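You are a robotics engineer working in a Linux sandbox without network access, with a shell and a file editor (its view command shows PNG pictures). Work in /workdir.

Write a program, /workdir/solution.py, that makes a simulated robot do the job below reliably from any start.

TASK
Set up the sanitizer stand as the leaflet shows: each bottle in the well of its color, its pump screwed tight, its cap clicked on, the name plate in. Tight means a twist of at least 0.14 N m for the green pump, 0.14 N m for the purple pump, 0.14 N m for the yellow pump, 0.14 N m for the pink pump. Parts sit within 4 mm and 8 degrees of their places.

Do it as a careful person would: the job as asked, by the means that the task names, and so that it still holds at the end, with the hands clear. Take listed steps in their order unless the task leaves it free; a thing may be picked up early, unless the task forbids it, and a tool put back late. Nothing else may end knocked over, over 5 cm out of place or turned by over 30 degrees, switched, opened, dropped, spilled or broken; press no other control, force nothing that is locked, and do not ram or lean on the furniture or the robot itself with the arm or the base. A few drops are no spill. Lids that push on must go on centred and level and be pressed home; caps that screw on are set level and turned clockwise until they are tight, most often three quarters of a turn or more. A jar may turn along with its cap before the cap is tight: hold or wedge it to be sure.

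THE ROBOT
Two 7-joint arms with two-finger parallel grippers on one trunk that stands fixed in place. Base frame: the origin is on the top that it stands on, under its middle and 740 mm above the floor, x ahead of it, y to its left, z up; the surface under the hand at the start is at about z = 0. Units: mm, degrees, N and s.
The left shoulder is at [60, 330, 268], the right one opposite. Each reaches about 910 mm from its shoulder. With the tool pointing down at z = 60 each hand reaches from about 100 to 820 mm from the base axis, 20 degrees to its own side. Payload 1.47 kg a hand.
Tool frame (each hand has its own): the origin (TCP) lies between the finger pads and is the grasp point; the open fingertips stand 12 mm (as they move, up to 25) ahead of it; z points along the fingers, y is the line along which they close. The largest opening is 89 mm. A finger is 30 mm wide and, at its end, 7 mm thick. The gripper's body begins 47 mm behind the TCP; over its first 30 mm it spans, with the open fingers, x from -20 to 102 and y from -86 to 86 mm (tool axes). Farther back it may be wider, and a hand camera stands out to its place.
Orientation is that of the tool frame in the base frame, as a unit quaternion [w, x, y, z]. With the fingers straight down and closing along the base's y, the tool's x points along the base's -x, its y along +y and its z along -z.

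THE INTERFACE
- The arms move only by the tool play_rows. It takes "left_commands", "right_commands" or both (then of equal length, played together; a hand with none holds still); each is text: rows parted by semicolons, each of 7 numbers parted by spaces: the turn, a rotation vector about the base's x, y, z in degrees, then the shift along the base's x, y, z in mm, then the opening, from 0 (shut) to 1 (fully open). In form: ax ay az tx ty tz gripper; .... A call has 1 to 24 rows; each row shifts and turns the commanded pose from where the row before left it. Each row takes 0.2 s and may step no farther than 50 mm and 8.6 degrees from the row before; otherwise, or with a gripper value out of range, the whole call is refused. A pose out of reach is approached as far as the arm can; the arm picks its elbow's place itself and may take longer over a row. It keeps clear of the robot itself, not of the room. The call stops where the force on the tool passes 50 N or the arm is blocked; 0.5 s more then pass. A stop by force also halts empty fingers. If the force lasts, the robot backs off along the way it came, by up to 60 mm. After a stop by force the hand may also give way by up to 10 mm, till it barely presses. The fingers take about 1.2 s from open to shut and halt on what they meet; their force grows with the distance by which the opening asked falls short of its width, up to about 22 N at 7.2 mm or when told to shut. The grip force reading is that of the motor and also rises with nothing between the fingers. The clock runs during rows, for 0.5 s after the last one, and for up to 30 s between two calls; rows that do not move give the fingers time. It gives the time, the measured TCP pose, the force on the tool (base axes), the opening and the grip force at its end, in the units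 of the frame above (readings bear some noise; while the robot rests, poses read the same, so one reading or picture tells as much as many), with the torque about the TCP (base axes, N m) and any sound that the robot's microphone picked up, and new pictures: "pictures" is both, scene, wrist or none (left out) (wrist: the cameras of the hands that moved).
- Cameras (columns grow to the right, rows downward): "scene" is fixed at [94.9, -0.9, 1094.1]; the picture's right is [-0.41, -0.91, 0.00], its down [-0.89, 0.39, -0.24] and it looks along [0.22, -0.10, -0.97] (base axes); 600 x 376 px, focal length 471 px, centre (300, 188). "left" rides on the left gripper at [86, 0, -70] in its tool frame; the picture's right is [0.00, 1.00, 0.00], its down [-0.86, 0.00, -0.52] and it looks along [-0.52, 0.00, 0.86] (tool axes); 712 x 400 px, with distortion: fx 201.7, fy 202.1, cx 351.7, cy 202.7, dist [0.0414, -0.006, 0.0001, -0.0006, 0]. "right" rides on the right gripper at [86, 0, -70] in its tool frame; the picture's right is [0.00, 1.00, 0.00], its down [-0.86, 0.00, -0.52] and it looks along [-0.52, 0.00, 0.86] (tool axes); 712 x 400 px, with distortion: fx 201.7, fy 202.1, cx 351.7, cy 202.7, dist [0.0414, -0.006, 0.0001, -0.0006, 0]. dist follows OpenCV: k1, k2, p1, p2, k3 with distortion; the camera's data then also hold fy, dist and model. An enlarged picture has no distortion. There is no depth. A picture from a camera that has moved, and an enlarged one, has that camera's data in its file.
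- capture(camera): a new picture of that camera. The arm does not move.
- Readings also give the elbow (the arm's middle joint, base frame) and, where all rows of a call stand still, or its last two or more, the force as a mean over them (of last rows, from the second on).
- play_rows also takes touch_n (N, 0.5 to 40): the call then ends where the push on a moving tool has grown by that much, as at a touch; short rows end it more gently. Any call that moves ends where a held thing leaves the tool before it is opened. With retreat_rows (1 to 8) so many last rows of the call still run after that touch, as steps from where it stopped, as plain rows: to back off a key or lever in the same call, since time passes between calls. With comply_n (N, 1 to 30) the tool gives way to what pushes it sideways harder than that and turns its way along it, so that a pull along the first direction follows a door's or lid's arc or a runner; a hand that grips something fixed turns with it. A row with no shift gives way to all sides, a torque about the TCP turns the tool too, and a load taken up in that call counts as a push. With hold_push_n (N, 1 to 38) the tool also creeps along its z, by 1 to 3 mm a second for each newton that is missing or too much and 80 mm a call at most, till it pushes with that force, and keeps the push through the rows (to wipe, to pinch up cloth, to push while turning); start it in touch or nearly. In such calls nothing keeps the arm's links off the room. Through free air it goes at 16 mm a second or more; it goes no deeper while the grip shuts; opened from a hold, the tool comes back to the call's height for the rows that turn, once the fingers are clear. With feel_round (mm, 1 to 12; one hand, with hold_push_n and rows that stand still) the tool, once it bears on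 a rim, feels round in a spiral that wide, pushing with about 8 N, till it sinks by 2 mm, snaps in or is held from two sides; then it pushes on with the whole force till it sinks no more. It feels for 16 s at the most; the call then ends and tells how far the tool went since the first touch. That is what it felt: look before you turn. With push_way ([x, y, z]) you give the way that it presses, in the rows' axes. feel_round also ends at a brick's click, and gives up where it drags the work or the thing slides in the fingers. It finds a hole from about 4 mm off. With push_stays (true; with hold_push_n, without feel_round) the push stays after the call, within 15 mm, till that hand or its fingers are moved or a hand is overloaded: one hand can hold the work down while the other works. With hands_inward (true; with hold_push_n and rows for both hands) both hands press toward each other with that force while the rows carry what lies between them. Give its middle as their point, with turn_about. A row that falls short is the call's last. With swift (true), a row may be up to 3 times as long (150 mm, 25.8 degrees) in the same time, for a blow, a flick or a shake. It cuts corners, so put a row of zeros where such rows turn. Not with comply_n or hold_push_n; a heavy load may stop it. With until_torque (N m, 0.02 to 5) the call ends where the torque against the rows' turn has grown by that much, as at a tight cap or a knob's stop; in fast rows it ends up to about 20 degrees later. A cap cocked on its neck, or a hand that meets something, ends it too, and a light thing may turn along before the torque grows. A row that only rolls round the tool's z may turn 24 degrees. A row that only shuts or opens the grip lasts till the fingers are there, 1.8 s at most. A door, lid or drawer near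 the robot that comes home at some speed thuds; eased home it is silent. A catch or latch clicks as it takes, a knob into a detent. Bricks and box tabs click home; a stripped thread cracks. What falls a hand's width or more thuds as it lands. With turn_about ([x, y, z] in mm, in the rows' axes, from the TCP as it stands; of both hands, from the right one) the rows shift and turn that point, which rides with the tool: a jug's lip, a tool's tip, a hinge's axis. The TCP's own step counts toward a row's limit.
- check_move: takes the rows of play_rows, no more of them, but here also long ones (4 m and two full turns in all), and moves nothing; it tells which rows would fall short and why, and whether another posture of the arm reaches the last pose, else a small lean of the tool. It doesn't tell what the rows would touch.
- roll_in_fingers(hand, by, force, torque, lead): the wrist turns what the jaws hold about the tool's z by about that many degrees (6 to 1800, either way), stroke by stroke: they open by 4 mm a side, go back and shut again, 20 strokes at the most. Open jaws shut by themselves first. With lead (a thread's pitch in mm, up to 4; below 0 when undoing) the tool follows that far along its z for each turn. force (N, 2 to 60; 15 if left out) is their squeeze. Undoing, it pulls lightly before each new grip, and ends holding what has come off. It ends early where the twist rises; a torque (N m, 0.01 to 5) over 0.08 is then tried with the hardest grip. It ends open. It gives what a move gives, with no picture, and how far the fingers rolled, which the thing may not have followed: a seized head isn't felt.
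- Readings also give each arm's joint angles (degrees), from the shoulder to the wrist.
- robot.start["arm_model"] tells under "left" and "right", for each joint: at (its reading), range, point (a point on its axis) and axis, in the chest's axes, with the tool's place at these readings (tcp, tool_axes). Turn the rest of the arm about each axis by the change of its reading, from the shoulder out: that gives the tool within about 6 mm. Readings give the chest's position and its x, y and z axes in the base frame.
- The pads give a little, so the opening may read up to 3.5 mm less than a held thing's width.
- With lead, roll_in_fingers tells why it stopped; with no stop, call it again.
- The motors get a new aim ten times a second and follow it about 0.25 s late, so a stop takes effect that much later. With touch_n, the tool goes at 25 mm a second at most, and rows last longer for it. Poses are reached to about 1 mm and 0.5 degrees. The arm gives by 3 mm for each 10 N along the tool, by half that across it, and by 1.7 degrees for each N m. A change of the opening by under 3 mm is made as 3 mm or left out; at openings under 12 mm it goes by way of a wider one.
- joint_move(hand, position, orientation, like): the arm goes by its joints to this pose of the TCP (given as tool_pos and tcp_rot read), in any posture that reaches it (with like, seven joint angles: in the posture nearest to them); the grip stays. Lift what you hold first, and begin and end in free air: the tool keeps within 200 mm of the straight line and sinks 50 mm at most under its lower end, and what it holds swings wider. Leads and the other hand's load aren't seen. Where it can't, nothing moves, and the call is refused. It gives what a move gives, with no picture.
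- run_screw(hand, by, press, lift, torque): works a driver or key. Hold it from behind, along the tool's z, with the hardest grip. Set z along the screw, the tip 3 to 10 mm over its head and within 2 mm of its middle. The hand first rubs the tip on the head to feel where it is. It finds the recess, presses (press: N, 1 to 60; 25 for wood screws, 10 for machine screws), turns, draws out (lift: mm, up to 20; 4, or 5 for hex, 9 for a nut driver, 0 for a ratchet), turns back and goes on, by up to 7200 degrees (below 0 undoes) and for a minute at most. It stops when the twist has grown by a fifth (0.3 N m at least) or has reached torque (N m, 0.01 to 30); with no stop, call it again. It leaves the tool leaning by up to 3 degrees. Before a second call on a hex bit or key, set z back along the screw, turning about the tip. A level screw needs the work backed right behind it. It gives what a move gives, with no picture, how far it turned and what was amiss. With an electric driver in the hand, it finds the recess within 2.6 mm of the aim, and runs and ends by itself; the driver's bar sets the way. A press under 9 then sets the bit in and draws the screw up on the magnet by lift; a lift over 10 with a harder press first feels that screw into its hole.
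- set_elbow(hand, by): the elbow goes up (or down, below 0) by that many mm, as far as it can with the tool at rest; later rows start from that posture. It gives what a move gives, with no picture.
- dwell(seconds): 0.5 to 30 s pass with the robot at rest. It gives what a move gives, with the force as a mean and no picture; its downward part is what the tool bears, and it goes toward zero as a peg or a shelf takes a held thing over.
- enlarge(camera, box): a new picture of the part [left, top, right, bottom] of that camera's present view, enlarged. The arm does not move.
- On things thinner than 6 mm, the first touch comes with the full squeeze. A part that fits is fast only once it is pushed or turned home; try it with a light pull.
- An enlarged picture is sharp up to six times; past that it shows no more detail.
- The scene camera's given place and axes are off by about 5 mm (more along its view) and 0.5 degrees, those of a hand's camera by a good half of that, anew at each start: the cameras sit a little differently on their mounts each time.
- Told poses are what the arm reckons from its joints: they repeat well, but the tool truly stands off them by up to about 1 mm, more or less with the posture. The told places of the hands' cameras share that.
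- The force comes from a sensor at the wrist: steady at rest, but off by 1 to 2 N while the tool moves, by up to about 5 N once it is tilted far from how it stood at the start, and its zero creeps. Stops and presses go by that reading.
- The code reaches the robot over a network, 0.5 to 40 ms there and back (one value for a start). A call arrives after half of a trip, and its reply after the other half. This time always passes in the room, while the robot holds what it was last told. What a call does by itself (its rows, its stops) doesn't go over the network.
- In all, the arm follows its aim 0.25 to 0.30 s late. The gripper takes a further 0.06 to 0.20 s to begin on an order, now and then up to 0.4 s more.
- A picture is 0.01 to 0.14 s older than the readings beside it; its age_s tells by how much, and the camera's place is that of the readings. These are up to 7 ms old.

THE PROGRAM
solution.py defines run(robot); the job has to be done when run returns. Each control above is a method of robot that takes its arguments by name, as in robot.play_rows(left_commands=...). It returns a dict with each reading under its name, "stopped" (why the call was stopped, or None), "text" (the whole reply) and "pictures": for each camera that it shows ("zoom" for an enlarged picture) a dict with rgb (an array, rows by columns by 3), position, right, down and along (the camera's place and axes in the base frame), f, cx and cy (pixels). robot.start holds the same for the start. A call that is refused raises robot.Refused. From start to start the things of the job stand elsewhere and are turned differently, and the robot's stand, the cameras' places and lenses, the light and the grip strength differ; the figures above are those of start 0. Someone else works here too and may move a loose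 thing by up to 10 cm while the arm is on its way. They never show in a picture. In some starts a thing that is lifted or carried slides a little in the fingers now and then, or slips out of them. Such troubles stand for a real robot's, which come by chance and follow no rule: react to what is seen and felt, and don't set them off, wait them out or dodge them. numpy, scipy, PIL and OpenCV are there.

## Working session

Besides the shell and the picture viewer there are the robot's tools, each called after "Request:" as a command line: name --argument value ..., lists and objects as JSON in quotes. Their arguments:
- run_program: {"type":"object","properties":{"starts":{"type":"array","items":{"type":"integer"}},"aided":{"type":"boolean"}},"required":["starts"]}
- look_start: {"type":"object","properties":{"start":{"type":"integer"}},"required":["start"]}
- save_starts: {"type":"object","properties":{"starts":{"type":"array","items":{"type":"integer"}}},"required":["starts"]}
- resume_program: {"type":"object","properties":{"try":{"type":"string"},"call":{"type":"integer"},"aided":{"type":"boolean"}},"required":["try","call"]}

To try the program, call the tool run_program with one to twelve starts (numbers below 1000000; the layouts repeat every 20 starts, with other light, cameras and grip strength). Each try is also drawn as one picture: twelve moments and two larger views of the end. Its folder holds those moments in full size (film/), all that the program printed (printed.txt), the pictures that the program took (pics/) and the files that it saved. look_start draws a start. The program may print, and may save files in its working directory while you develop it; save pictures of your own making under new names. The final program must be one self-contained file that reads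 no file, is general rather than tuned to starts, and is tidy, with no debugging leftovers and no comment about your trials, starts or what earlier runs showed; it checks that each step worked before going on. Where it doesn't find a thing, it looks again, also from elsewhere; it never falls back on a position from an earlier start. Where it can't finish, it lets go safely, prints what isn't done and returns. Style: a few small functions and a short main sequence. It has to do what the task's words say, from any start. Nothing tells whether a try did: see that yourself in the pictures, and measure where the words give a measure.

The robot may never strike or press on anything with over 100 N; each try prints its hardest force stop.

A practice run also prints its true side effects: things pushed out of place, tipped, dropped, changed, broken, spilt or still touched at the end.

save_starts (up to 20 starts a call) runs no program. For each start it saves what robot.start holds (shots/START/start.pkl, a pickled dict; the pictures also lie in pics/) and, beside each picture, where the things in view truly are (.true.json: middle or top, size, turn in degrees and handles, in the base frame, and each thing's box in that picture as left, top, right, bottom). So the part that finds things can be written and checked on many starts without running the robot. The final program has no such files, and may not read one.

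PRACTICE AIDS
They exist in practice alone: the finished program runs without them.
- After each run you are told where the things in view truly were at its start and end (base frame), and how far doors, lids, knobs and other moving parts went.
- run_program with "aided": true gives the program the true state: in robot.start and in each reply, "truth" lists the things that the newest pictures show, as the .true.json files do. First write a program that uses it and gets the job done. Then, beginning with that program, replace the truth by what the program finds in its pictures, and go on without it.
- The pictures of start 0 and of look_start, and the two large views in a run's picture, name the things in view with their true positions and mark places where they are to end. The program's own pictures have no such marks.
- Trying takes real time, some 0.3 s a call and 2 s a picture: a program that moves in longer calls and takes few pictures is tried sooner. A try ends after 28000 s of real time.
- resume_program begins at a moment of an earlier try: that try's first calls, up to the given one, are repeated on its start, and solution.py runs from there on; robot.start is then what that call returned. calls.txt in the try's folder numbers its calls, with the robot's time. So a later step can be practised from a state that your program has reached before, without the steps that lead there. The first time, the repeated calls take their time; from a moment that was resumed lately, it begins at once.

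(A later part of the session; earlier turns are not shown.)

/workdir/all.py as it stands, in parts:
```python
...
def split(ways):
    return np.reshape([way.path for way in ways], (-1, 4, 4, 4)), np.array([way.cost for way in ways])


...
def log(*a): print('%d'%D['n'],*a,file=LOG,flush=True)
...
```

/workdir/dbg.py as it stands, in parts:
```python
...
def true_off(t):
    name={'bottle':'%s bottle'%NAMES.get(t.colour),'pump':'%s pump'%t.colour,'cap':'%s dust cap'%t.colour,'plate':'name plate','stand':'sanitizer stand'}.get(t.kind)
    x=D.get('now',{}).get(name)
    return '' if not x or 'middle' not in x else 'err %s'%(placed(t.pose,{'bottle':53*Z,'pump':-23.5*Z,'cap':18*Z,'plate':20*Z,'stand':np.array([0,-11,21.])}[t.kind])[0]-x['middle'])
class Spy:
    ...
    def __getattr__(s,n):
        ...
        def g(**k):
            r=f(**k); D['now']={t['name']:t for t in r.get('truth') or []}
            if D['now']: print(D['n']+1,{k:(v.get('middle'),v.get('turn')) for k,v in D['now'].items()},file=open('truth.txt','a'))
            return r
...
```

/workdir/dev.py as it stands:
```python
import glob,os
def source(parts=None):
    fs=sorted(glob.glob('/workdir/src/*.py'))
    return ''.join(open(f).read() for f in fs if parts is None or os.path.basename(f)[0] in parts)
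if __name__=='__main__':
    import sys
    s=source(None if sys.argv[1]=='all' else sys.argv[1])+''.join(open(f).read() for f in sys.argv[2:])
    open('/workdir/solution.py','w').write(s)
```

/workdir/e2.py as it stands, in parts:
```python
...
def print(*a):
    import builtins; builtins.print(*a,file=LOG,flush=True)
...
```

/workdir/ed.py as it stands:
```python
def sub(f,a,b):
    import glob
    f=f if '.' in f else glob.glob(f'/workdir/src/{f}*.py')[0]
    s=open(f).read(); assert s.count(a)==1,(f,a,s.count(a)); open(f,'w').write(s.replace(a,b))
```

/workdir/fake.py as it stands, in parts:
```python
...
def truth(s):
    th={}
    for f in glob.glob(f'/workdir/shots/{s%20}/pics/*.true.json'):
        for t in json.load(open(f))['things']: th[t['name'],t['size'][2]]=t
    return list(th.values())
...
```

View /workdir/v/m.png

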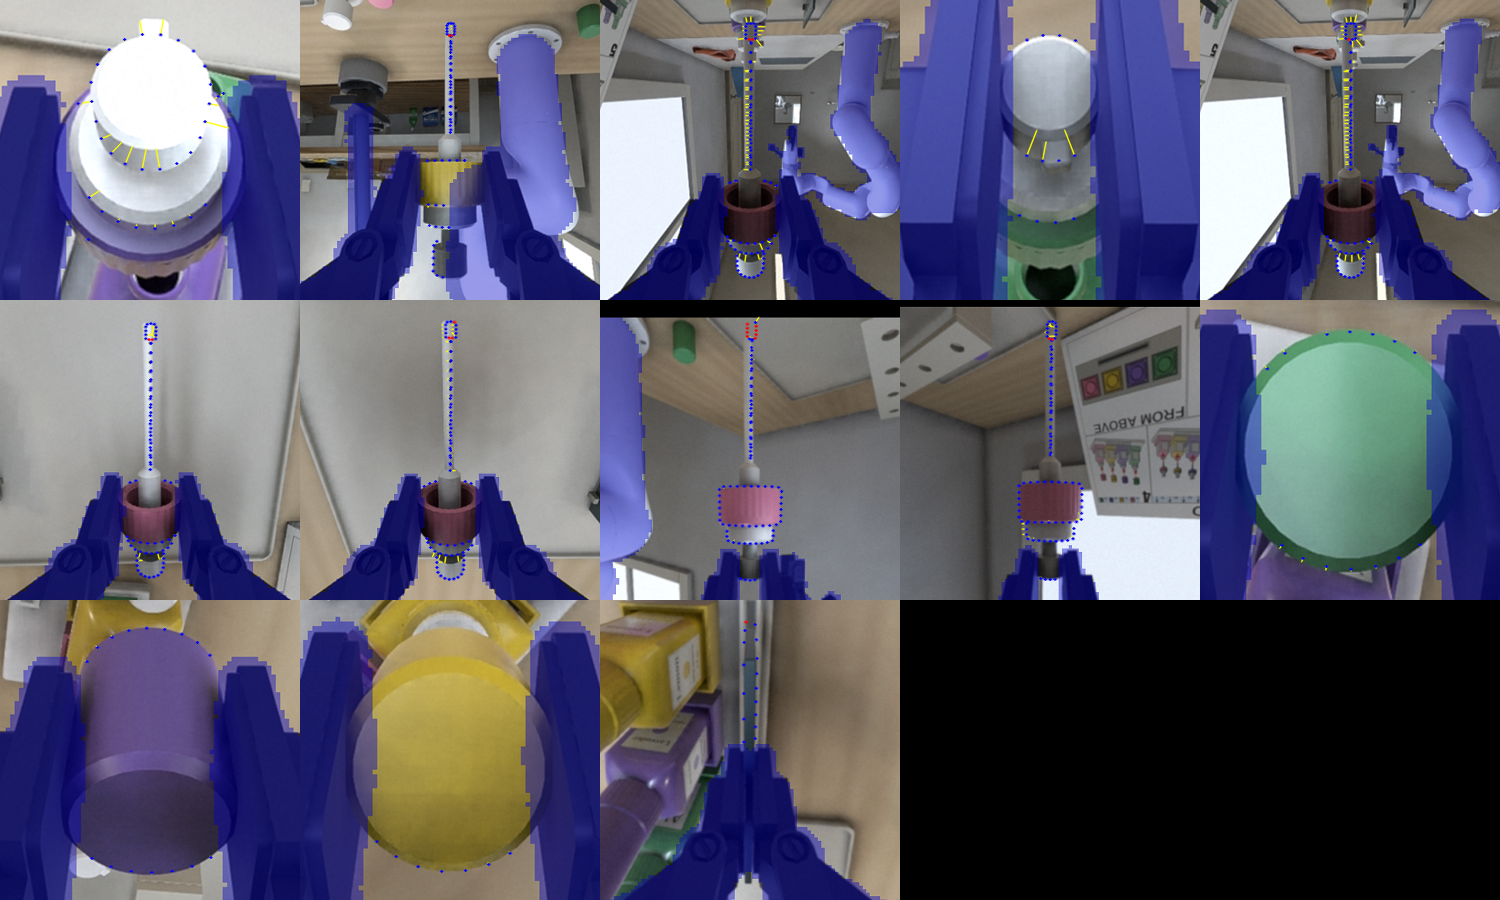

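```bash
cd /workdir && sed -i "s/'middle' not in x/'centre' not in x/; s/-x\['middle'\])/-x['centre'])+(' tilt %s'%x['tilt'] if x.get('tilt') else '')/; s/(v.get('middle'),v.get('turn'))/(v.get('centre'),v.get('yaw'),v.get('tilt'))/" dbg.py && python3 - <<'E'
from ed import sub
sub('h','if found.quality < 0.55:','if found.quality < 0.35:')
E
python3 dev.py all dbg.py
```

```text
(no output)
```

Request:
run_program --starts '[0,1,2,3]' --aided true

```text
start 0: the program ran to its end; ended at 2091 s after 966 calls; force stops 0; side effects: none; picture: runs/026_start0/film.png
truly, at the start (base frame, mm): sanitizer stand middle [322.0, -69.0, 21.0], turned -86.0 degrees; aloe bottle middle [375.0, 178.0, 57.0], turned -114.0 degrees; lavender bottle middle [461.0, 26.0, 53.0], turned -136.0 degrees; lemon bottle middle [399.0, 261.0, 57.0], turned -147.0 degrees; rose bottle middle [150.0, -152.0, 53.0], turned -12.0 degrees; name plate middle [233.0, 290.0, 26.0], turned -99.0 degrees; green pump middle [466.0, -271.0, 20.0], turned -127.0 degrees; green dust cap middle [311.0, -548.0, 18.0], turned 122.0 degrees; purple pump middle [441.0, -195.0, 15.0], turned 99.0 degrees; purple dust cap middle [473.0, -427.0, 22.0], turned -74.0 degrees; yellow pump middle [331.0, -314.0, 49.0], turned -45.0 degrees; yellow dust cap middle [203.0, -40.0, 18.0], turned 34.0 degrees; pink pump middle [472.0, -239.0, 20.0], turned -100.0 degrees; pink dust cap middle [495.0, -333.0, 22.0], turned -112.0 degrees; sanitizer leaflet middle [635.0, -78.0, 133.0], turned -90.0 degrees; parts tray middle [363.0, -360.0, 44.0], turned -90.0 degrees
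truly, at the end (base frame, mm): sanitizer stand middle [322.0, -69.0, 21.0], turned -86.0 degrees; aloe bottle middle [325.0, 28.0, 69.0], turned -176.0 degrees; lavender bottle middle [331.0, -37.0, 69.0], turned -86.0 degrees; lemon bottle middle [336.0, -101.0, 69.0], turned 5.0 degrees; rose bottle middle [340.0, -164.0, 69.0], turned 2.0 degrees; name plate middle [281.0, -73.0, 36.0], turned 94.0 degrees; green pump middle [238.0, 621.0, 15.0], turned 88.0 degrees; green dust cap middle [311.0, -548.0, 18.0], turned 122.0 degrees; purple pump middle [331.0, -37.0, 94.0], turned 116.0 degrees; purple dust cap middle [331.0, -37.0, 145.0], turned -8.0 degrees; yellow pump middle [336.0, -101.0, 94.0], turned 1.0 degrees; yellow dust cap middle [336.0, -101.0, 145.0], turned 29.0 degrees; pink pump middle [340.0, -164.0, 94.0], turned -42.0 degrees; pink dust cap middle [340.0, -164.0, 145.0], turned -102.0 degrees; parts tray middle [363.0, -360.0, 44.0], turned -90.0 degrees
Setback: the right arm has no free way.
Setback: the right arm has no free way.
Setback: the right arm has no free way.
Setback: there is no room for the fingers.
Setback: there is no room for the fingers.
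Setback: there is no room for the fingers.
Setback: there is no room for the fingers.
Setback: stopped in row 5 (left hand): the held thing left the tool; the commanded pose is now the measured one.
The green pump is nowhere to be seen.
The green pump is nowhere to be seen.
The yellow pump holds a twist of 0.23 N m.
The pink pump holds a twist of 0.23 N m.
The purple pump holds a twist of 0.23 N m.
Not done: green pump, green cap

start 1: the program ran to its end; ended at 1302 s after 685 calls; force stops 0; side effects: none; picture: runs/026_start1/film.png
truly, at the start (base frame, mm): sanitizer stand middle [318.0, 35.0, 21.0], turned -89.0 degrees; aloe bottle middle [496.0, 455.0, 57.0], turned 88.0 degrees; lavender bottle middle [187.0, 24.0, 53.0], turned -87.0 degrees; lemon bottle middle [472.0, 362.0, 57.0], turned -172.0 degrees; rose bottle middle [164.0, 207.0, 53.0], turned 59.0 degrees; name plate middle [253.0, 350.0, 26.0], turned -90.0 degrees; green pump middle [295.0, -348.0, 18.0], turned 98.0 degrees; green dust cap middle [480.0, -181.0, 22.0], turned -110.0 degrees; purple pump middle [297.0, -284.0, 18.0], turned 103.0 degrees; purple dust cap middle [237.0, -173.0, 22.0], turned 33.0 degrees; yellow pump middle [372.0, -385.0, 17.0], turned -5.0 degrees; yellow dust cap middle [159.0, -80.0, 18.0], turned -160.0 degrees; pink pump middle [475.0, -266.0, 18.0], turned -135.0 degrees; pink dust cap middle [448.0, -77.0, 18.0], turned 137.0 degrees; parts tray middle [363.0, -260.0, 44.0], turned -90.0 degrees; sanitizer leaflet middle [633.0, 45.0, 133.0], turned -90.0 degrees
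truly, at the end (base frame, mm): sanitizer stand middle [318.0, 35.0, 21.0], turned -89.0 degrees; aloe bottle middle [326.0, 132.0, 69.0], turned -1.0 degrees; lavender bottle middle [327.0, 67.0, 69.0], turned 0.0 degrees; lemon bottle middle [329.0, 3.0, 69.0], turned 179.0 degrees; rose bottle middle [330.0, -61.0, 69.0], turned 179.0 degrees; name plate middle [279.0, 34.0, 36.0], turned 91.0 degrees; green pump middle [327.0, 132.0, 94.0], turned 19.0 degrees; green dust cap middle [327.0, 132.0, 145.0], turned 176.0 degrees; purple pump middle [327.0, 67.0, 94.0], turned 111.0 degrees; purple dust cap middle [327.0, 67.0, 145.0], turned -160.0 degrees; yellow pump middle [329.0, 3.0, 94.0], turned 13.0 degrees; yellow dust cap middle [329.0, 3.0, 145.0], turned -128.0 degrees; pink pump middle [330.0, -61.0, 94.0], turned -157.0 degrees; pink dust cap middle [330.0, -61.0, 145.0], turned -27.0 degrees; parts tray middle [362.0, -259.0, 44.0], turned -90.0 degrees
The green pump holds a twist of 0.23 N m.
The purple pump holds a twist of 0.24 N m.
The yellow pump holds a twist of 0.23 N m.
The pink pump holds a twist of 0.23 N m.
Setback: the green cap does not go in.
Setback: the purple cap does not go in.
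Setback: the pink cap does not go in.
Setback: the pink cap does not go in.
Setback: the pink cap does not go in.
Setback: the right arm has no free way.
The stand is set up.

start 2: the program ran to its end; ended at 938 s after 464 calls; force stops 0; side effects: sp pump0 is still touched; picture: runs/026_start2/film.png
truly, at the start (base frame, mm): sanitizer stand middle [315.0, 112.0, 21.0], turned -89.0 degrees; aloe bottle middle [444.0, 119.0, 53.0], turned 171.0 degrees; lavender bottle middle [290.0, 504.0, 57.0], turned -149.0 degrees; lemon bottle middle [440.0, 426.0, 57.0], turned 68.0 degrees; rose bottle middle [154.0, 263.0, 53.0], turned 69.0 degrees; name plate middle [226.0, 417.0, 26.0], turned -92.0 degrees; green pump middle [437.0, -103.0, 18.0], turned 106.0 degrees; green dust cap middle [322.0, -424.0, 18.0], turned -117.0 degrees; purple pump middle [449.0, -192.0, 18.0], turned 45.0 degrees; purple dust cap middle [133.0, -134.0, 18.0], turned -91.0 degrees; yellow pump middle [453.0, -303.0, 18.0], turned -140.0 degrees; yellow dust cap middle [126.0, -235.0, 18.0], turned 24.0 degrees; pink pump middle [400.0, 1.0, 26.0], turned -80.0 degrees; pink dust cap middle [486.0, 2.0, 18.0], turned -6.0 degrees; parts tray middle [363.0, -210.0, 44.0], turned -90.0 degrees; parts tray middle [336.0, 413.0, 8.0], turned -92.0 degrees
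truly, at the end (base frame, mm): sanitizer stand middle [315.0, 112.0, 21.0], turned -89.0 degrees; aloe bottle middle [325.0, 208.0, 69.0], turned 91.0 degrees; lavender bottle middle [325.0, 144.0, 69.0], turned 87.0 degrees; lemon bottle middle [326.0, 81.0, 69.0], turned 90.0 degrees; rose bottle middle [326.0, 16.0, 69.0], turned 1.0 degrees; name plate middle [226.0, 417.0, 26.0], turned -92.0 degrees; green pump middle [272.0, 112.0, 201.0], turned 77.0 degrees; green dust cap middle [322.0, -424.0, 18.0], turned -117.0 degrees; purple pump middle [325.0, 144.0, 94.0], turned 90.0 degrees; purple dust cap middle [133.0, -134.0, 18.0], turned -91.0 degrees; yellow pump middle [457.0, -167.0, 30.0], turned 84.0 degrees; yellow dust cap middle [126.0, -235.0, 18.0], turned 24.0 degrees; pink pump middle [380.0, 430.0, 20.0], turned -180.0 degrees; pink dust cap middle [486.0, 2.0, 18.0], turned -6.0 degrees; parts tray middle [369.0, -105.0, 105.0], turned -73.0 degrees; parts tray middle [336.0, 413.0, 8.0], turned -92.0 degrees
Setback: the fingers did not get the pink bottle.
The purple pump holds a twist of 0.24 N m.
Setback: the fingers did not get the pink pump.
Setback: the left arm has no free way.
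Setback: the left arm has no free way.
Setback: the left arm has no free way.
Setback: the left arm has no free way.
Setback: the left arm has no free way.
Setback: the left arm has no free way.
Setback: the left arm has no free way.
Setback: the left arm has no free way.
Setback: the left arm has no free way.
Setback: the left arm has no free way.
Setback: the left arm has no free way.
Setback: the left arm has no free way.
Setback: the left arm has no free way.
Setback: the left arm has no free way.
Setback: the left arm has no free way.
Setback: the left arm has no free way.
Setback: the left arm has no free way.
Setback: the left arm has no free way.
Setback: the left arm has no free way.
Setback: the left arm has no free way.
Setback: the left arm has no free way.
Setback: the left arm has no free way.
Setback: the left arm has no free way.
Setback: the left arm has no free way.
Setback: the left arm has no free way.
Setback: the left arm has no free way.
Setback: the left arm has no free way.
Setback: the left arm has no free way.
Setback: the left arm has no free way.
Setback: the left arm has no free way.
Setback: the left arm has no free way.
Setback: the left arm has no free way.
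Setback: the left arm has no free way.
Setback: the left arm has no free way.
Setback: the left arm has no free way.
Setback: the left arm has no free way.
Setback: the left arm has no free way.
The pink bottle is nowhere to be seen.
Setback: the left arm has no free way.
Setback: the left arm has no free way.
Setback: the left arm has no free way.
Not done: pink bottle, green pump, yellow pump, pink pump, green cap, purple cap, yellow cap, pink cap, teal plate

start 3: the program ran to its end; ended at 1301 s after 622 calls; force stops 0; side effects: none; picture: runs/026_start3/film.png
truly, at the start (base frame, mm): sanitizer stand middle [313.0, 50.0, 21.0], turned -91.0 degrees; aloe bottle middle [453.0, 147.0, 53.0], turned -179.0 degrees; lavender bottle middle [292.0, 264.0, 57.0], turned 39.0 degrees; lemon bottle middle [425.0, 422.0, 57.0], turned -61.0 degrees; rose bottle middle [130.0, 31.0, 53.0], turned 6.0 degrees; name plate middle [229.0, 363.0, 26.0], turned -88.0 degrees; green pump middle [447.0, -250.0, 18.0], turned 172.0 degrees; green dust cap middle [202.0, -47.0, 18.0], turned 64.0 degrees; purple pump middle [284.0, -225.0, 18.0], turned 84.0 degrees; purple dust cap middle [508.0, -431.0, 18.0], turned -47.0 degrees; yellow pump middle [269.0, -342.0, 18.0], turned -55.0 degrees; yellow dust cap middle [493.0, 21.0, 18.0], turned 128.0 degrees; pink pump middle [336.0, -359.0, 18.0], turned 116.0 degrees; pink dust cap middle [444.0, -78.0, 18.0], turned 73.0 degrees; parts tray middle [363.0, -260.0, 44.0], turned -90.0 degrees; sanitizer leaflet middle [633.0, 45.0, 133.0], turned -90.0 degrees
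truly, at the end (base frame, mm): sanitizer stand middle [313.0, 50.0, 21.0], turned -91.0 degrees; aloe bottle middle [327.0, 147.0, 69.0], turned 89.0 degrees; lavender bottle middle [325.0, 82.0, 69.0], turned 86.0 degrees; lemon bottle middle [322.0, 18.0, 69.0], turned -92.0 degrees; rose bottle middle [321.0, -46.0, 69.0], turned -93.0 degrees; name plate middle [272.0, 51.0, 36.0], turned 89.0 degrees; green pump middle [327.0, 147.0, 94.0], turned 170.0 degrees; green dust cap middle [327.0, 147.0, 145.0], turned 136.0 degrees; purple pump middle [325.0, 82.0, 94.0], turned 91.0 degrees; purple dust cap middle [325.0, 82.0, 145.0], turned 11.0 degrees; yellow pump middle [338.0, -444.0, 16.0], turned -45.0 degrees; yellow dust cap middle [493.0, 21.0, 18.0], turned 128.0 degrees; pink pump middle [321.0, -46.0, 94.0], turned -6.0 degrees; pink dust cap middle [321.0, -46.0, 145.0], turned -93.0 degrees; parts tray middle [364.0, -258.0, 44.0], turned -90.0 degrees
The green pump holds a twist of 0.24 N m.
The purple pump holds a twist of 0.24 N m.
The pink pump holds a twist of 0.24 N m.
Setback: the fingers did not get the yellow pump.
Not done: yellow pump, yellow cap
```

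```bash
cd /workdir; cat > G <<'E'
#!/bin/bash
# G run [from] [to]: log without routine lines
cd /workdir; awk -v a=${2:-0} -v b=${3:-99999} '$1+0>=a && $1+0<=b' $(ls -dt runs/*$1 | head -1)/log.txt | grep -v "play 3 0.07" | grep -v "${X:-zzzz}" | sed 's/stopped in row [0-9]* ([a-z]* hand): //; s/  */ /g; s/\[ /[/g; s/ \]/]/g; s/-0\. /0 /g; s/\. / /g; s/ T [-0-9. ]*/ /' | cut -c1-${W:-150}
E
chmod +x G; for s in 0 1 2 3; do tail -1 runs/026_start$s/log.txt; done; X="fit\| play" ./G 026_start0 | head -70
```

```text
966 END [1924.507465839386, 2091.0]
685 END [1294.7687516212463, 1301.5]
464 END [1029.5562920570374, 937.9]
622 END [1239.2753496170044, 1300.8]
0 survey [0s sim 0]
34 sharpen [78s sim 42]
49 advance green bottle [116s sim 101]
51 take green bottle left cost 5.3 tilt 0 slant 0 [374.7 177.9 147.6] [374.7 177.9 77.6] [122s sim 110]
61 insert left [135s sim 129]
72 advance purple bottle [150s sim 145]
72 take purple bottle left cost 5.1 tilt 0 slant 0 [461.1 25.8 143.6] [461.1 25.8 73.6] [151s sim 145]
82 insert left [165s sim 162]
94 advance yellow bottle [181s sim 179]
94 take yellow bottle left cost 7.7 tilt 20 slant 20 [400 259.6 147.3] [400 259.6 77.3] [182s sim 179]
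104 insert left [194s sim 195]
116 advance pink bottle [214s sim 216]
118 take pink bottle right cost 4.3 tilt 20 slant 20 [150.6 -150.6 143.3] [150.6 -150.6 73.3] [221s sim 224]
127 insert right [232s sim 241]
138 advance green pump [248s sim 257]
138 advance purple pump [249s sim 257]
138 advance yellow pump [249s sim 257]
138 take yellow pump right cost 27.9 tilt 75 slant 71 [306.1 -221.5 158.8] [302.3 -305 39.6] [252s sim 257]
149 insert right [270s sim 282]
154 review [284s sim 292]
162 SETBACK insert the right arm has no free way
162 advance yellow pump [302s sim 306]
162 insert right [302s sim 306]
162 SETBACK insert the right arm has no free way
162 advance yellow pump [302s sim 306]
162 insert right [302s sim 306]
162 SETBACK insert the right arm has no free way
162 advance yellow pump [302s sim 306]
162 put_aside right [302s sim 306]
172 advance pink pump [321s sim 327]
172 advance green pump [321s sim 327]
172 move_aside [323s sim 327]
181 take purple pump left cost 11.1 tilt 90 slant 30 [466.8 -116.9 141.7] [477.8 -178.5 33.5] [374s sim 378]
192 put_aside left [388s sim 402]
201 advance purple pump [405s sim 421]
202 move_aside [413s sim 427]
203 take purple pump left cost -1.0 tilt 105 slant 15 [343.2 462.4 100.8] [343.2 462.4 30.8] [423s sim 436]
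213 put_aside left [434s sim 452]
222 advance pink pump [447s sim 468]
222 move_aside [448s sim 468]
230 SETBACK move_aside there is no room for the fingers
230 advance green pump [515s sim 521]
230 move_aside [517s sim 521]
238 SETBACK move_aside there is no room for the fingers
238 advance purple pump [583s sim 575]
239 move_aside [592s sim 582]
240 take purple pump left cost -1.1 tilt 105 slant 15 [343.1 463.2 101.1] [343.1 463.2 31.1] [601s sim 590]
249 put_aside left [612s sim 605]
257 advance pink pump [626s sim 620]
257 move_aside [626s sim 620]
265 SETBACK move_aside there is no room for the fingers
265 advance green pump [685s sim 668]
265 move_aside [687s sim 668]
273 SETBACK move_aside there is no room for the fingers
273 advance purple pump [752s sim 722]
274 move_aside [760s sim 729]
275 take purple pump left cost -0.8 tilt 105 slant 15 [343 462.6 100.4] [343 462.6 30.4] [771s sim 738]
285 put_aside left [782s sim 754]
293 advance pink pump [795s sim 769]
293 move_aside [796s sim 769]
297 take green pump left cost 13.2 tilt 90 slant 15 [465.5 -241.3 107.6] [454.8 -255.9 40.] [814s sim 786]
308 put_aside left [829s sim 807]
317 advance green pump [847s sim 827]
317 take green pump left cost 16.1 tilt 60 slant 30 [249.6 583.4 102.8] [249.6 583.4 32.8] [850s sim 827]
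327 insert left [863s sim 845]
328 SETBACK insert the held thing left the tool; the commanded pose is now the measured one
328 find ('pump', 'green') [865s sim 847]
453 advance purple pump [1079s sim 1099]
455 move_aside [1089s sim 1107]
456 take purple pump left cost -0.9 tilt 105 slant 15 [342.9 463 100.6] [342.9 463 30.6] [1100s sim 1116]
```

```bash
cd /workdir && X="fit \(aim\|check\|rev\|shar\)" ./G 026_start2 100 | head -90
```

```text
100 fit track yellow bottle q 0.87 n 79 [0 -0.3 0 -0.4 0 0.2] at [326.9 82 85.3] err [-0.3 0.5 0.3]
102 fit track stand q 0.80 n 192 [0 0 0.1 0.1 0.8 0.] at [325.3 113.7 0.] err [-0.7 1.6 0.]
105  l play 5 [326.1 81.6 90.3] gap 44.0 F [-0.1 0.2 0.5] touch 
109 fit track yellow bottle q 0.91 n 76 [0 0 -0.1 0.5 -0.3 0.] at [326.1 81.3 16.] err [0.1 0.3 0.]
109 advance pink bottle [222s sim 211]
109 advance pink bottle [223s sim 211]
109 move_aside [223s sim 211]
109 take pink pump left cost -0.1 tilt 90 slant 27 [340 32.6 185.6] [384 4.7 49.6] [229s sim 211]
114 fit track pink pump q 0.93 n 78 [-0.1 -0.2 -0.4 -0.2 0.7 0.] at [377.9 1.2 35.6] err [-0.5 0.6 0.4] tilt 66
121 put_aside left [249s sim 241]
124 fit track pink pump q 0.75 n 72 [0 0.9 0 0.1 0 0.6] at [380.1 399.7 88.5] err [0.1 0.2 0.9] tilt 89
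127  l play 3 [380.6 400 36.6] gap 31.6 F [0.3 0.5 0.4] touch 
130 advance pink bottle [266s sim 258]
130 take pink bottle left cost 12.9 tilt 60 slant 60 [152.4 259.3 140.8] [152.4 259.3 70.8] [270s sim 258]
135 fit track pink bottle q 0.84 n 91 [0 0 0.4 -0.2 0.1 0.] at [153.9 264 -0.] err [-0.1 1 -0.]
141 SETBACK take the fingers did not get the pink bottle
141 find ('bottle', 'pink') [284s sim 277]
148 fit track pink bottle q 0.85 n 262 [0.2 0 -0.1 -0.2 -0.5 0.3] at [153.7 263.5 0.3] err [-0.3 0.4 0.3]
148 advance pink bottle [295s sim 290]
148 take pink bottle left cost 11.3 tilt 40 slant 40 [157.1 262.3 142.3] [157.1 262.3 72.3] [297s sim 290]
154 fit track pink bottle q 0.88 n 62 [0 0 0.1 0.3 -0.1 0.] at [154 263.5 0.] err [0 0.5 0.]
159 insert left [311s sim 310]
163 fit track pink bottle q 0.82 n 33 [0 0.5 0 0.6 0 0.8] at [326.6 18.2 86.] err [-0.5 0.7 -1.] tilt 1
165 fit track stand q 0.89 n 433 [0 0 -0.2 -0.2 -0.2 -0.] at [325.1 113.5 0.] err [-0.9 1.4 0.]
169  l play 5 [327 13.8 88.2] gap 44.0 F [-0.1 0.6 0.6] touch 
174 fit track pink bottle q 0.67 n 42 [0 0 -0.2 1.3 -0.6 0.] at [327.1 16.9 16.] err [0.1 -0.1 0.]
174 advance green pump [334s sim 334]
177 advance purple pump [348s sim 348]
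178 take purple pump right cost 13.1 tilt 75 slant 13 [495.1 -240.6 175.3] [467.1 -212 35.3] [352s sim 354]
182 fit track purple pump q 0.87 n 105 [-0.8 -0.8 0.2 0.4 0.7 -0.6] at [465 -208.8 19.4] err [-0.5 -0.1 0.1] tilt 87
189 insert right [367s sim 377]
192 fit track purple pump q 0.60 n 61 [0 -0.2 0 -0.4 0 -0.4] at [324.7 146 241.7] err [0.6 -1.1 -0.8]
194 fit track stand q 0.53 n 454 [0 0 0.2 0.8 -1 -0.] at [325.9 112.5 0.] err [-0.1 0.4 0.]
198  r play 5 [311.4 144.7 133.2] gap 31.6 F [0.4 -0.3 -1.5] touch 
202 fit track purple pump q 0.61 n 45 [0 0 0 1.3 0.4 0.] at [326.9 144.9 126.] err [1.9 -0.1 -0.5]
202 screw purple pump [385s sim 398]
208 fit track stand q 0.82 n 982 [0 0 0.1 -0.1 1.3 -0.] at [325.8 113.8 0.] err [-0.2 1.7 0.]
252 fit track purple pump q 0.77 n 46 [0 0 0 -0.2 -1.1 -0.] at [325.3 144.7 117.] err [0.3 0.7 -0.5]
252 advance yellow pump [464s sim 483]
252 advance pink pump [464s sim 483]
252 take pink pump left cost 12.2 tilt 45 slant 45 [380.5 414.2 104.2] [380.5 414.2 34.2] [466s sim 483]
257 fit track pink pump q 0.92 n 108 [0.2 0 -0.2 0.3 -0.2 -0.3] at [380.9 399.9 19.9] err [-0.1 0.4 -0.1] tilt 90
263 SETBACK take the fingers did not get the pink pump
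263 find ('pump', 'pink') [478s sim 503]
270 fit track pink pump q 0.13 n 207 [0 0 -0.8 -0.4 0.6 0.2] at [380.5 400.5 20.1] err [0.1 -53 -0.] tilt 90
270 advance green pump [491s sim 519]
272 take green pump left cost 13.6 tilt 60 slant 28 [465.9 -95.9 158.8] [465.9 -95.9 33.8] [501s sim 529]
279 fit track green pump q 0.86 n 70 [0.1 -0.4 0.2 0.6 1.4 0.2] at [459.4 -96.5 20.] err [-0.3 0.2 0.9] tilt 87
285 insert left [518s sim 555]
288 fit track green pump q 0.26 n 61 [0 0.2 0 0.1 0 -0.] at [324.2 209.6 241.] err [-0.8 27.7 -17.5] tilt 70
288 fit track green pump q 0.23 n 51 [0 0 0 0.1 0 0.] at [324.2 209.5 241.6] err [-0.7 10.9 -10.] tilt 70
288 fit track green pump q 0.19 n 64 [0 0.5 0 0.1 0 -0.2] at [324.2 202.6 234.6] err [-0.7 4.2 -17.2] tilt 70
288 fit track green pump q 0.21 n 55 [0 0.2 0 0.6 0 1.1] at [324.2 208.8 240.4] err [-0.8 15.2 -15.] tilt 70
288 fit track green pump q 0.15 n 66 [0 -0.1 0 0.2 0 0.4] at [324.2 204.2 232.5] err [-0.7 10.4 -22.9] tilt 70
288 fit track green pump q 0.16 n 58 [0 0.3 0 0.1 0 -0.] at [324.2 209.5 241.2] err [-0.8 21.6 -16.5] tilt 70
288 fit track green pump q 0.26 n 63 [0 -0.4 0 -0.2 0 0.] at [324.2 206.8 231.7] err [-0.8 18.6 -25.9] tilt 70
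288 fit track green pump q 0.26 n 61 [0 0.2 0 0.1 0 -0.] at [324.2 209.6 241.] err [-0.8 27.7 -17.5] tilt 70
288 fit track green pump q 0.23 n 64 [0 -1.6 0 -0.7 0 0.2] at [324.2 209 231.6] err [-0.8 26.4 -26.9] tilt 70
288 fit track green pump q 0.29 n 59 [0 0.1 0 0.1 0 -0.1] at [324.2 209.8 240.9] err [-0.9 33.9 -16.8] tilt 70
288 fit track green pump q 0.16 n 66 [0 0.1 0 0.1 0 0.] at [324.2 212.3 231.2] err [-0.9 36.4 -26.5] tilt 70
288 fit track green pump q 0.30 n 58 [0 -0.5 0 -0.5 0 -0.7] at [324.2 210.2 241.5] err [-0.9 39.8 -13.9] tilt 70
288 fit track green pump q 0.23 n 63 [0 -0.1 0 0.3 0 -0.2] at [324.1 215.1 232.] err [-0.9 44.9 -23.3] tilt 70
288 fit track green pump q 0.36 n 57 [0 -0.9 0 -0.5 0 -1.2] at [324.2 210.8 241.8] err [-0.9 45.2 -10.1] tilt 70
288 fit track green pump q 0.30 n 49 [0 -1 0 -6.2 0 -4.3] at [324.1 217.7 241.2] err [-1 52 -10.7] tilt 70
288 SETBACK insert the left arm has no free way
288 advance green pump [528s sim 563]
288 insert left [528s sim 563]
288 SETBACK insert the left arm has no free way
288 advance green pump [528s sim 563]
288 put_aside left [528s sim 563]
291 fit track green pump q 0.32 n 62 [0 -0.8 0 -0.1 0 -0.4] at [319.9 639.8 86.5] err [-0.1 -37.7 25.2] tilt 24
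291 fit track green pump q 0.25 n 88 [0 0.1 0 0 0 -0.] at [319.9 639.3 85.8] err [-0.1 -31.4 8.2] tilt 24
291 fit track green pump q 0.30 n 91 [0 0.2 0 0.1 0 0.1] at [320 646.3 78.5] err [-0.1 -24.4 1.] tilt 24
291 fit track green pump q 0.34 n 80 [0 0.3 0 0.1 0 0.4] at [319.9 639.4 85.5] err [-0.1 -35 12.9] tilt 24
291 fit track green pump q 0.24 n 85 [0 -0.8 0 -0.6 0 -1.2] at [320 644.8 78.6] err [-0.1 -29.4 5.6] tilt 24
291 fit track green pump q 0.29 n 72 [0 -0.3 0 -0.2 0 -0.7] at [319.9 639.6 86.7] err [-0.1 -37.1 19.6] tilt 24
291 fit track green pump q 0.27 n 77 [0 -1 0 -0.4 0 -0.8] at [319.9 642.4 77.2] err [-0.1 -34.3 9.8] tilt 24
291 fit track green pump q 0.32 n 62 [0 -0.8 0 -0.1 0 -0.4] at [319.9 639.8 86.5] err [-0.1 -37.7 25.2] tilt 24
291 fit track green pump q 0.25 n 66 [0 0.5 0 0.3 0 0.6] at [319.9 639.6 75.5] err [-0.1 -37.9 14.7] tilt 24
291 fit track green pump q 0.28 n 52 [0 -0.2 0 0 0 0.] at [319.9 639.9 86.1] err [-0.1 -36.8 31.1] tilt 24
291 fit track green pump q 0.35 n 64 [0 -18.8 0 -7.2 0 -6.] at [320 642.8 84.] err [0 -34.6 21.5] tilt 24
291 fit track green pump q 0.41 n 23 [0 -0.8 0 0.4 0 0.9] at [319.9 639.9 85.1] err [0 -34.6 35.6] tilt 24
291 fit track green pump q 0.25 n 35 [0 11.6 0 8.2 0 9.6] at [319.9 629.4 66.2] err [-0.1 -42.1 20.8] tilt 24
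291 fit track green pump q 0.52 n 36 [0 0.6 0 0.6 0 1.] at [319.9 639.9 84.9] err [0 -30.5 40.7] tilt 24
291 fit track green pump q 0.26 n 43 [0 1 0 0 0 -0.6] at [320 633.1 79.5] err [0 -37.2 35.5] tilt 24
291 SETBACK put_aside the left arm has no free way
291 advance green pump [539s sim 573]
291 insert left [539s sim 573]
291 SETBACK insert the left arm has no free way
291 advance green pump [539s sim 573]
```

```bash
cd /workdir && X="advance" ./G 026_start1 420 | head -75
```

```text
422 fit track pink pump q 0.80 n 103 [0 1.3 0.1 0.1 0 -0.4] at [340.5 -439.6 15.9] err [1 0.4 1.4] tilt 87
427 insert right [804s sim 830]
430 fit track pink pump q 0.58 n 81 [0 -1 0 0.1 0 0.8] at [330.1 -58.7 241.5] err [0.1 1.5 1.] tilt 1
432 fit track stand q 0.74 n 218 [0 0 0.1 0.5 0.3 0.] at [328.8 36.9 0.] err [-0.2 1.6 0.]
435  r play 5 [331.2 -78.9 132.5] gap 31.6 F [-0.6 0.9 2.1] touch 
439 fit track pink pump q 0.56 n 52 [0 0 0 -0.9 -0.5 -0.] at [329.8 -59.6 126.] err [0.8 1.4 -0.5]
439 screw pink pump [830s sim 850]
444 fit track stand q 0.80 n 517 [0 0 -0.7 0.2 -0.7 0.] at [329 36.1 0.] err [0 1.1 0.]
485 fit track pink pump q 0.59 n 45 [0 0 0 0.5 0.2 0.] at [330.2 -59.6 117.] err [0.2 1.4 -0.5]
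486 take green cap left cost 4.4 tilt 0 slant 0 [399.7 320 110.6] [399.7 319.8 40.6] [920s sim 935]
490 fit track green cap q 0.90 n 34 [0 0 0 0.2 -0.2 -0.] at [399.7 319.4 4.7] err [-0.2 -0.5 0.7]
495 insert left [933s sim 953]
497 fit track green cap q 0.58 n 16 [0 0 0 -0.1 0 -0.3] at [328.9 132.1 196.5] err [-1.1 0.1 0.5]
499 fit track stand q 0.81 n 1064 [0 0 0.6 -1 -0.9 -0.] at [328 35.3 0.] err [-1 0.1 0.]
502  l play 5 [326.5 130.7 168.8] gap 30.4 F [-0.4 0.4 -0.3] touch 
504 review [951s sim 966]
511 fit track stand q 0.77 n 1193 [0 0 0 0.1 0.1 -0.] at [328.2 35.4 0.] err [-0.8 0.2 0.]
511 fit track green pump q 0.79 n 102 [0 0 0 0 -0.3 -0.] at [326.4 131.1 117.] err [-0.6 0.1 -0.5]
511 fit track green bottle q 0.80 n 151 [0 0 -2.5 -0.1 -0.2 -0.] at [326.3 131.1 16.] err [-0.7 0.1 0.]
511 fit track purple pump q 0.78 n 92 [0 0 0 0 -0.2 -0.] at [327.6 67.2 117.] err [-0.4 0.2 -0.5]
511 fit track purple bottle q 0.80 n 109 [0 0 -2 -0.1 0.1 -0.] at [327.5 67.4 16.] err [-0.5 0.4 0.]
511 fit track yellow bottle q 0.91 n 87 [0 0 -2.4 0.2 0 -0.] at [329 3.3 16.] err [0 0.3 0.]
511 fit track yellow pump q 0.73 n 92 [0 0 0 0 -0.1 0.] at [328.7 3.3 117.] err [-0.3 0.3 -0.5]
511 fit track pink pump q 0.67 n 102 [0 0 0 0 0.1 -0.] at [329.9 -60.5 117.] err [-0.1 0.5 -0.5]
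511 fit track pink bottle q 0.85 n 146 [0 0 -2 0.2 0.2 -0.] at [330.1 -60.4 16.] err [0.1 0.6 0.]
511 SETBACK insert the green cap does not go in
511 insert left [968s sim 980]
513 fit track green cap q 0.83 n 17 [0 -0.3 0 -0.2 0 0.7] at [325.2 131.3 195.3] err [-0.7 -0.8 0.3]
515 fit track stand q 0.85 n 931 [0 0 -0.1 -0.4 0 -0.] at [327.8 35.3 0.] err [-1.2 0.1 0.]
518  l play 5 [326.8 130.9 164.1] gap 30.4 F [-0.3 0.5 0.3] touch 
519  l play 20 [327.5 129.8 162.8] gap 30.4 F [0.6 0.8 1.1] heard: snap | touch snap
523 fit track green cap q 0.85 n 18 [0 0 0 0.2 0 0.] at [326.3 131.3 126.5] err [-0.7 -0.7 -0.5]
525 take purple cap right cost 5.1 tilt 15 slant 15 [240.5 -172 109.4] [240.5 -172 39.4] [994s sim 1006]
530 fit track purple cap q 0.89 n 34 [0 0 0 -0.5 1.7 0.] at [236.6 -171.3 4.] err [0.6 0.7 0.]
535 insert right [1007s sim 1024]
538 fit track purple cap q 0.81 n 17 [0 -0.2 0 0.1 0 -0.5] at [326.7 68.1 196.8] err [-0.3 0.1 0.8]
540 fit track stand q 0.81 n 740 [0 0 0.3 0.7 1.3 0.] at [328.5 36.6 0.] err [-0.5 1.3 0.]
543  r play 5 [329.7 66.6 168.5] gap 30.8 F [-0.2 0.3 1.2] touch 
545 review [1025s sim 1039]
552 fit track stand q 0.74 n 982 [0 0 0 -0.2 0.1 0.] at [328.3 36.7 0.] err [-0.7 1.4 0.]
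552 fit track green cap q 0.82 n 42 [0 0 0 -0.2 0.2 0.] at [326 132.8 126.5] err [-1 0.8 -0.5]
552 fit track green pump q 0.63 n 15 [0 0 0 -0.1 0.3 -0.] at [326 132.9 117.] err [0 0.9 -0.5]
552 fit track green bottle q 0.80 n 118 [0 0 -2.1 -0.2 0.2 0.] at [325.9 132.9 16.] err [-0.1 0.9 0.]
552 fit track purple pump q 0.68 n 72 [0 0 0 0.2 0.1 -0.] at [327.8 68.7 117.] err [-0.2 1.7 -0.5]
552 fit track purple bottle q 0.77 n 78 [0 0 -1.2 0.3 0.5 0.] at [327.8 69.2 16.] err [-0.2 2.2 0.]
552 fit track yellow bottle q 0.87 n 64 [0 0 -1.5 0.2 0.2 0.] at [329.2 4.9 16.] err [0.2 1.9 0.]
552 fit track yellow pump q 0.63 n 74 [0 0 0 0 -0.7 0.] at [329 4 117.] err [0 1 -0.5]
552 fit track pink pump q 0.66 n 99 [0 0 0 0 -0.4 0.] at [330.5 -59.7 117.] err [0.5 1.3 -0.5]
552 fit track pink bottle q 0.86 n 116 [0 0 -1.6 0.5 -0.1 0.] at [330.9 -59.4 16.] err [0.9 1.6 0.]
552 SETBACK insert the purple cap does not go in
552 insert right [1042s sim 1054]
554 fit track purple cap q 0.47 n 18 [0 0.1 0 0.2 0 0.] at [327.4 69.1 195.7] err [-0.5 0.2 0.7]
556 fit track stand q 0.82 n 1146 [0 0 -0.1 0.1 -0.2 0.] at [328.4 36.5 0.] err [-0.6 1.2 0.]
559  r play 5 [323.9 68.6 163.7] gap 30.8 F [0.3 0 1.] touch 
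560  r play 20 [324.4 69.1 160.7] gap 30.8 F [-0.1 0.5 0.9] heard: snap | touch snap
564 fit track purple cap q 0.78 n 20 [0 0 0 -0.1 -0.2 0.] at [327.6 68.3 126.5] err [0.6 1.3 -0.5]
564 take yellow cap right cost 4.5 tilt 0 slant 0 [158.6 -79.6 105.9] [158.6 -79.6 35.9] [1066s sim 1074]
569 fit track yellow cap q 0.89 n 34 [0 0 0 0.3 0.4 0.] at [158.9 -79.2 -0.] err [-0.1 0.8 -0.]
574 insert right [1079s sim 1095]
576 fit track yellow cap q 0.83 n 16 [0 0.1 0 0 0 -0.5] at [329.5 4.9 197.2] err [0.5 1 0.2]
578 fit track stand q 0.86 n 954 [0 0 0 0.9 -0.5 0.] at [329.3 36 0.] err [0.3 0.7 0.]
581  r play 5 [330.8 5 163.8] gap 30.4 F [-0.5 -0.1 1.3] touch 
582  r play 20 [330.9 4.5 162.5] gap 30.4 F [0.8 -0.1 1.2] heard: snap | touch snap
586 fit track yellow cap q 0.83 n 20 [0 0 0 -1.2 -0.3 0.] at [328.8 3.7 126.5] err [-0.2 0.7 -0.5]
586 take pink cap right cost 4.7 tilt 0 slant 0 [447.9 -76.7 105.9] [447.9 -76.7 35.9] [1102s sim 1114]
590 fit track pink cap q 0.85 n 34 [0 0 0 0.5 0 0.] at [448.5 -76.7 0.] err [0.5 0.3 0.]
595 insert right [1113s sim 1130]
597 fit track pink cap q 0.80 n 16 [0 -0.1 0 -0.2 0 -0.5] at [330.8 -60.1 195.7] err [0.9 -0.2 0.7]
599 fit track stand q 0.80 n 808 [0 0 0.1 -0.8 -0.2 0.] at [328.5 35.8 0.] err [-0.5 0.6 0.]
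601  r play 5 [332.2 -59.9 168.4] gap 30.4 F [0.1 0.1 0.3] touch 
603 review [1128s sim 1144]
610 fit track stand q 0.75 n 867 [0 0 -0.1 0.2 0.9 0.] at [328.7 36.8 0.] err [-0.3 1.5 0.]
610 fit track green cap q 0.80 n 42 [0 0 0 -0.2 0.3 0.] at [326.5 133.1 126.5] err [-0.5 1.1 -0.5]
610 fit track green pump q 0.75 n 15 [0 0 0 0 0.3 0.] at [326.8 133.1 117.] err [-0.2 1.1 -0.5]
610 fit track green bottle q 0.76 n 109 [0 0 -1.8 0 0.5 0.] at [326.7 133.2 16.] err [0.7 1.2 0.]
```

```bash
cd /workdir && ./G 026_start3 | grep "yellow pump\|aside\|find\|SETB" | head -40; for s in 0 2 3; do python3 - $s <<'E'
import sys,ast
last={}
for l in open(f'/workdir/runs/026_start{sys.argv[1]}/truth.txt'):
    n,d=l.split(' ',1); d=ast.literal_eval(d); k={'0':'green pump','2':'pink pump','3':'yellow pump'}[sys.argv[1]]
    if k in d and d[k]!=last.get(k): print(n,d[k],end='; '); last[k]=d[k]
print()
E
done
```

```text
283 advance yellow pump [482s sim 502]
286 advance yellow pump [498s sim 515]
288 move_aside [511s sim 526]
303 put_aside left [563s sim 579]
377 advance yellow pump [712s sim 718]
380 move_aside [725s sim 731]
382 take yellow pump left cost 1.6 tilt 90 slant 15 [236.8 -336.4 107.8] [247.4 -351.1 40.2] [740s sim 743]
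387 fit track yellow pump q 0.88 n 109 [0.7 -1 -0.2 0.3 -2.1 -0.8] at [250.1 -357.8 20.3] err [-0.6 -1.3 -0.1] tilt 90
393 SETBACK take the fingers did not get the yellow pump
393 find ('pump', 'yellow') [754s sim 768]
402 fit track yellow pump q 0.15 n 191 [0 0 -0.3 0.6 0.4 -0.4] at [250.7 -357.4 19.9] err [-74 -56 -0.5] tilt 90
402 advance yellow pump [769s sim 790]
403 move_aside [778s sim 798]
417 put_aside left [833s sim 850]
425 advance yellow pump [851s sim 868]
427 move_aside [863s sim 878]
428 take yellow pump right cost 4.7 tilt 105 slant 20 [271.3 -290.4 174.4] [324.9 -296.5 39.2] [876s sim 887]
432 fit track yellow pump q 0.88 n 108 [-0.1 0 -0.2 -0.4 0.5 -0.7] at [323.8 -302.7 19.9] err [-1.2 -1 0.5] tilt 90
439 put_aside right [895s sim 910]
441 fit track yellow pump q 0.69 n 86 [0 0 0 -0.8 0 -0.2] at [320.8 -459.3 141.2] err [-0.7 0.3 0.2] tilt 89
447 advance yellow pump [914s sim 928]
448 move_aside [923s sim 934]
449 take yellow pump right cost 0.4 tilt 105 slant 15 [322.6 -456.7 156.2] [322.6 -456.7 31.2] [934s sim 943]
453 fit track yellow pump q 0.83 n 109 [-0.1 0.2 0.1 -0.3 -1.4 -0.8] at [319.4 -461 15.2] err [-2.1 -0.3 -0.8] tilt 90
458 put_aside right [947s sim 960]
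460 fit track yellow pump q 0.75 n 81 [0 0.3 0 -0.6 0 -0.5] at [320.7 -460.1 141.1] err [-0.6 -0.6 -1.] tilt 90
465 advance yellow pump [961s sim 976]
466 move_aside [970s sim 982]
467 take yellow pump right cost 0.7 tilt 105 slant 15 [322.2 -456.6 155.5] [322.2 -456.6 30.5] [979s sim 991]
471 fit track yellow pump q 0.83 n 108 [0 0.1 0.1 -0.2 0.1 -0.3] at [319.1 -459.4 14.9] err [-1.2 0.2 -1.2] tilt 90
476 put_aside right [990s sim 1007]
478 fit track yellow pump q 0.78 n 81 [0 0 0 -0.6 0 -0.2] at [320.3 -459.4 141.4] err [-1.1 0.2 -1.7] tilt 90
483 advance yellow pump [1003s sim 1024]
484 move_aside [1011s sim 1030]
485 take yellow pump right cost 0.8 tilt 105 slant 15 [322.4 -457.4 155.2] [322.4 -457.4 30.2] [1021s sim 1038]
489 fit track yellow pump q 0.85 n 108 [-0.1 0.1 -0.1 -0.2 0.1 -0.3] at [319.3 -460.2 14.6] err [-1.1 0.5 -1.5] tilt 90
494 put_aside right [1032s sim 1055]
496 fit track yellow pump q 0.77 n 86 [0 0 0 -0.3 0 0.] at [319.6 -459.7 140.2] err [-0.8 1 -1.8] tilt 90
1 ([466.0, -271.0, 20.0], -127.0, 90); 311 ([216.0, 614.0, 76.0], -90.0, 89); 321 ([217.0, 584.0, 16.0], -89.0, 90); 330 ([238.0, 621.0, 15.0], 88.0, 89); 
1 ([400.0, 1.0, 26.0], -80.0, 66); 124 ([380.0, 376.0, 88.0], -180.0, 89); 134 ([381.0, 376.0, 20.0], -180.0, 90); 265 ([380.0, 430.0, 20.0], -180.0, 90); 
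1 ([269.0, -342.0, 18.0], -55.0, 87); 306 ([270.0, -343.0, 20.0], -54.0, 90); 397 ([344.0, -288.0, 20.0], -54.0, 90); 441 ([338.0, -443.0, 141.0], -45.0, 89); 452 ([338.0, -444.0, 16.0], -45.0, 90); 460 ([338.0, -443.0, 142.0], -45.0, 90); 470 ([337.0, -443.0, 16.0], -45.0, 90); 478 ([338.0, -443.0, 143.0], -45.0, 90); 488 ([337.0, -444.0, 16.0], -45.0, 90); 496 ([337.0, -444.0, 142.0], -45.0, 90); 507 ([338.0, -444.0, 16.0], -45.0, 90); 
```

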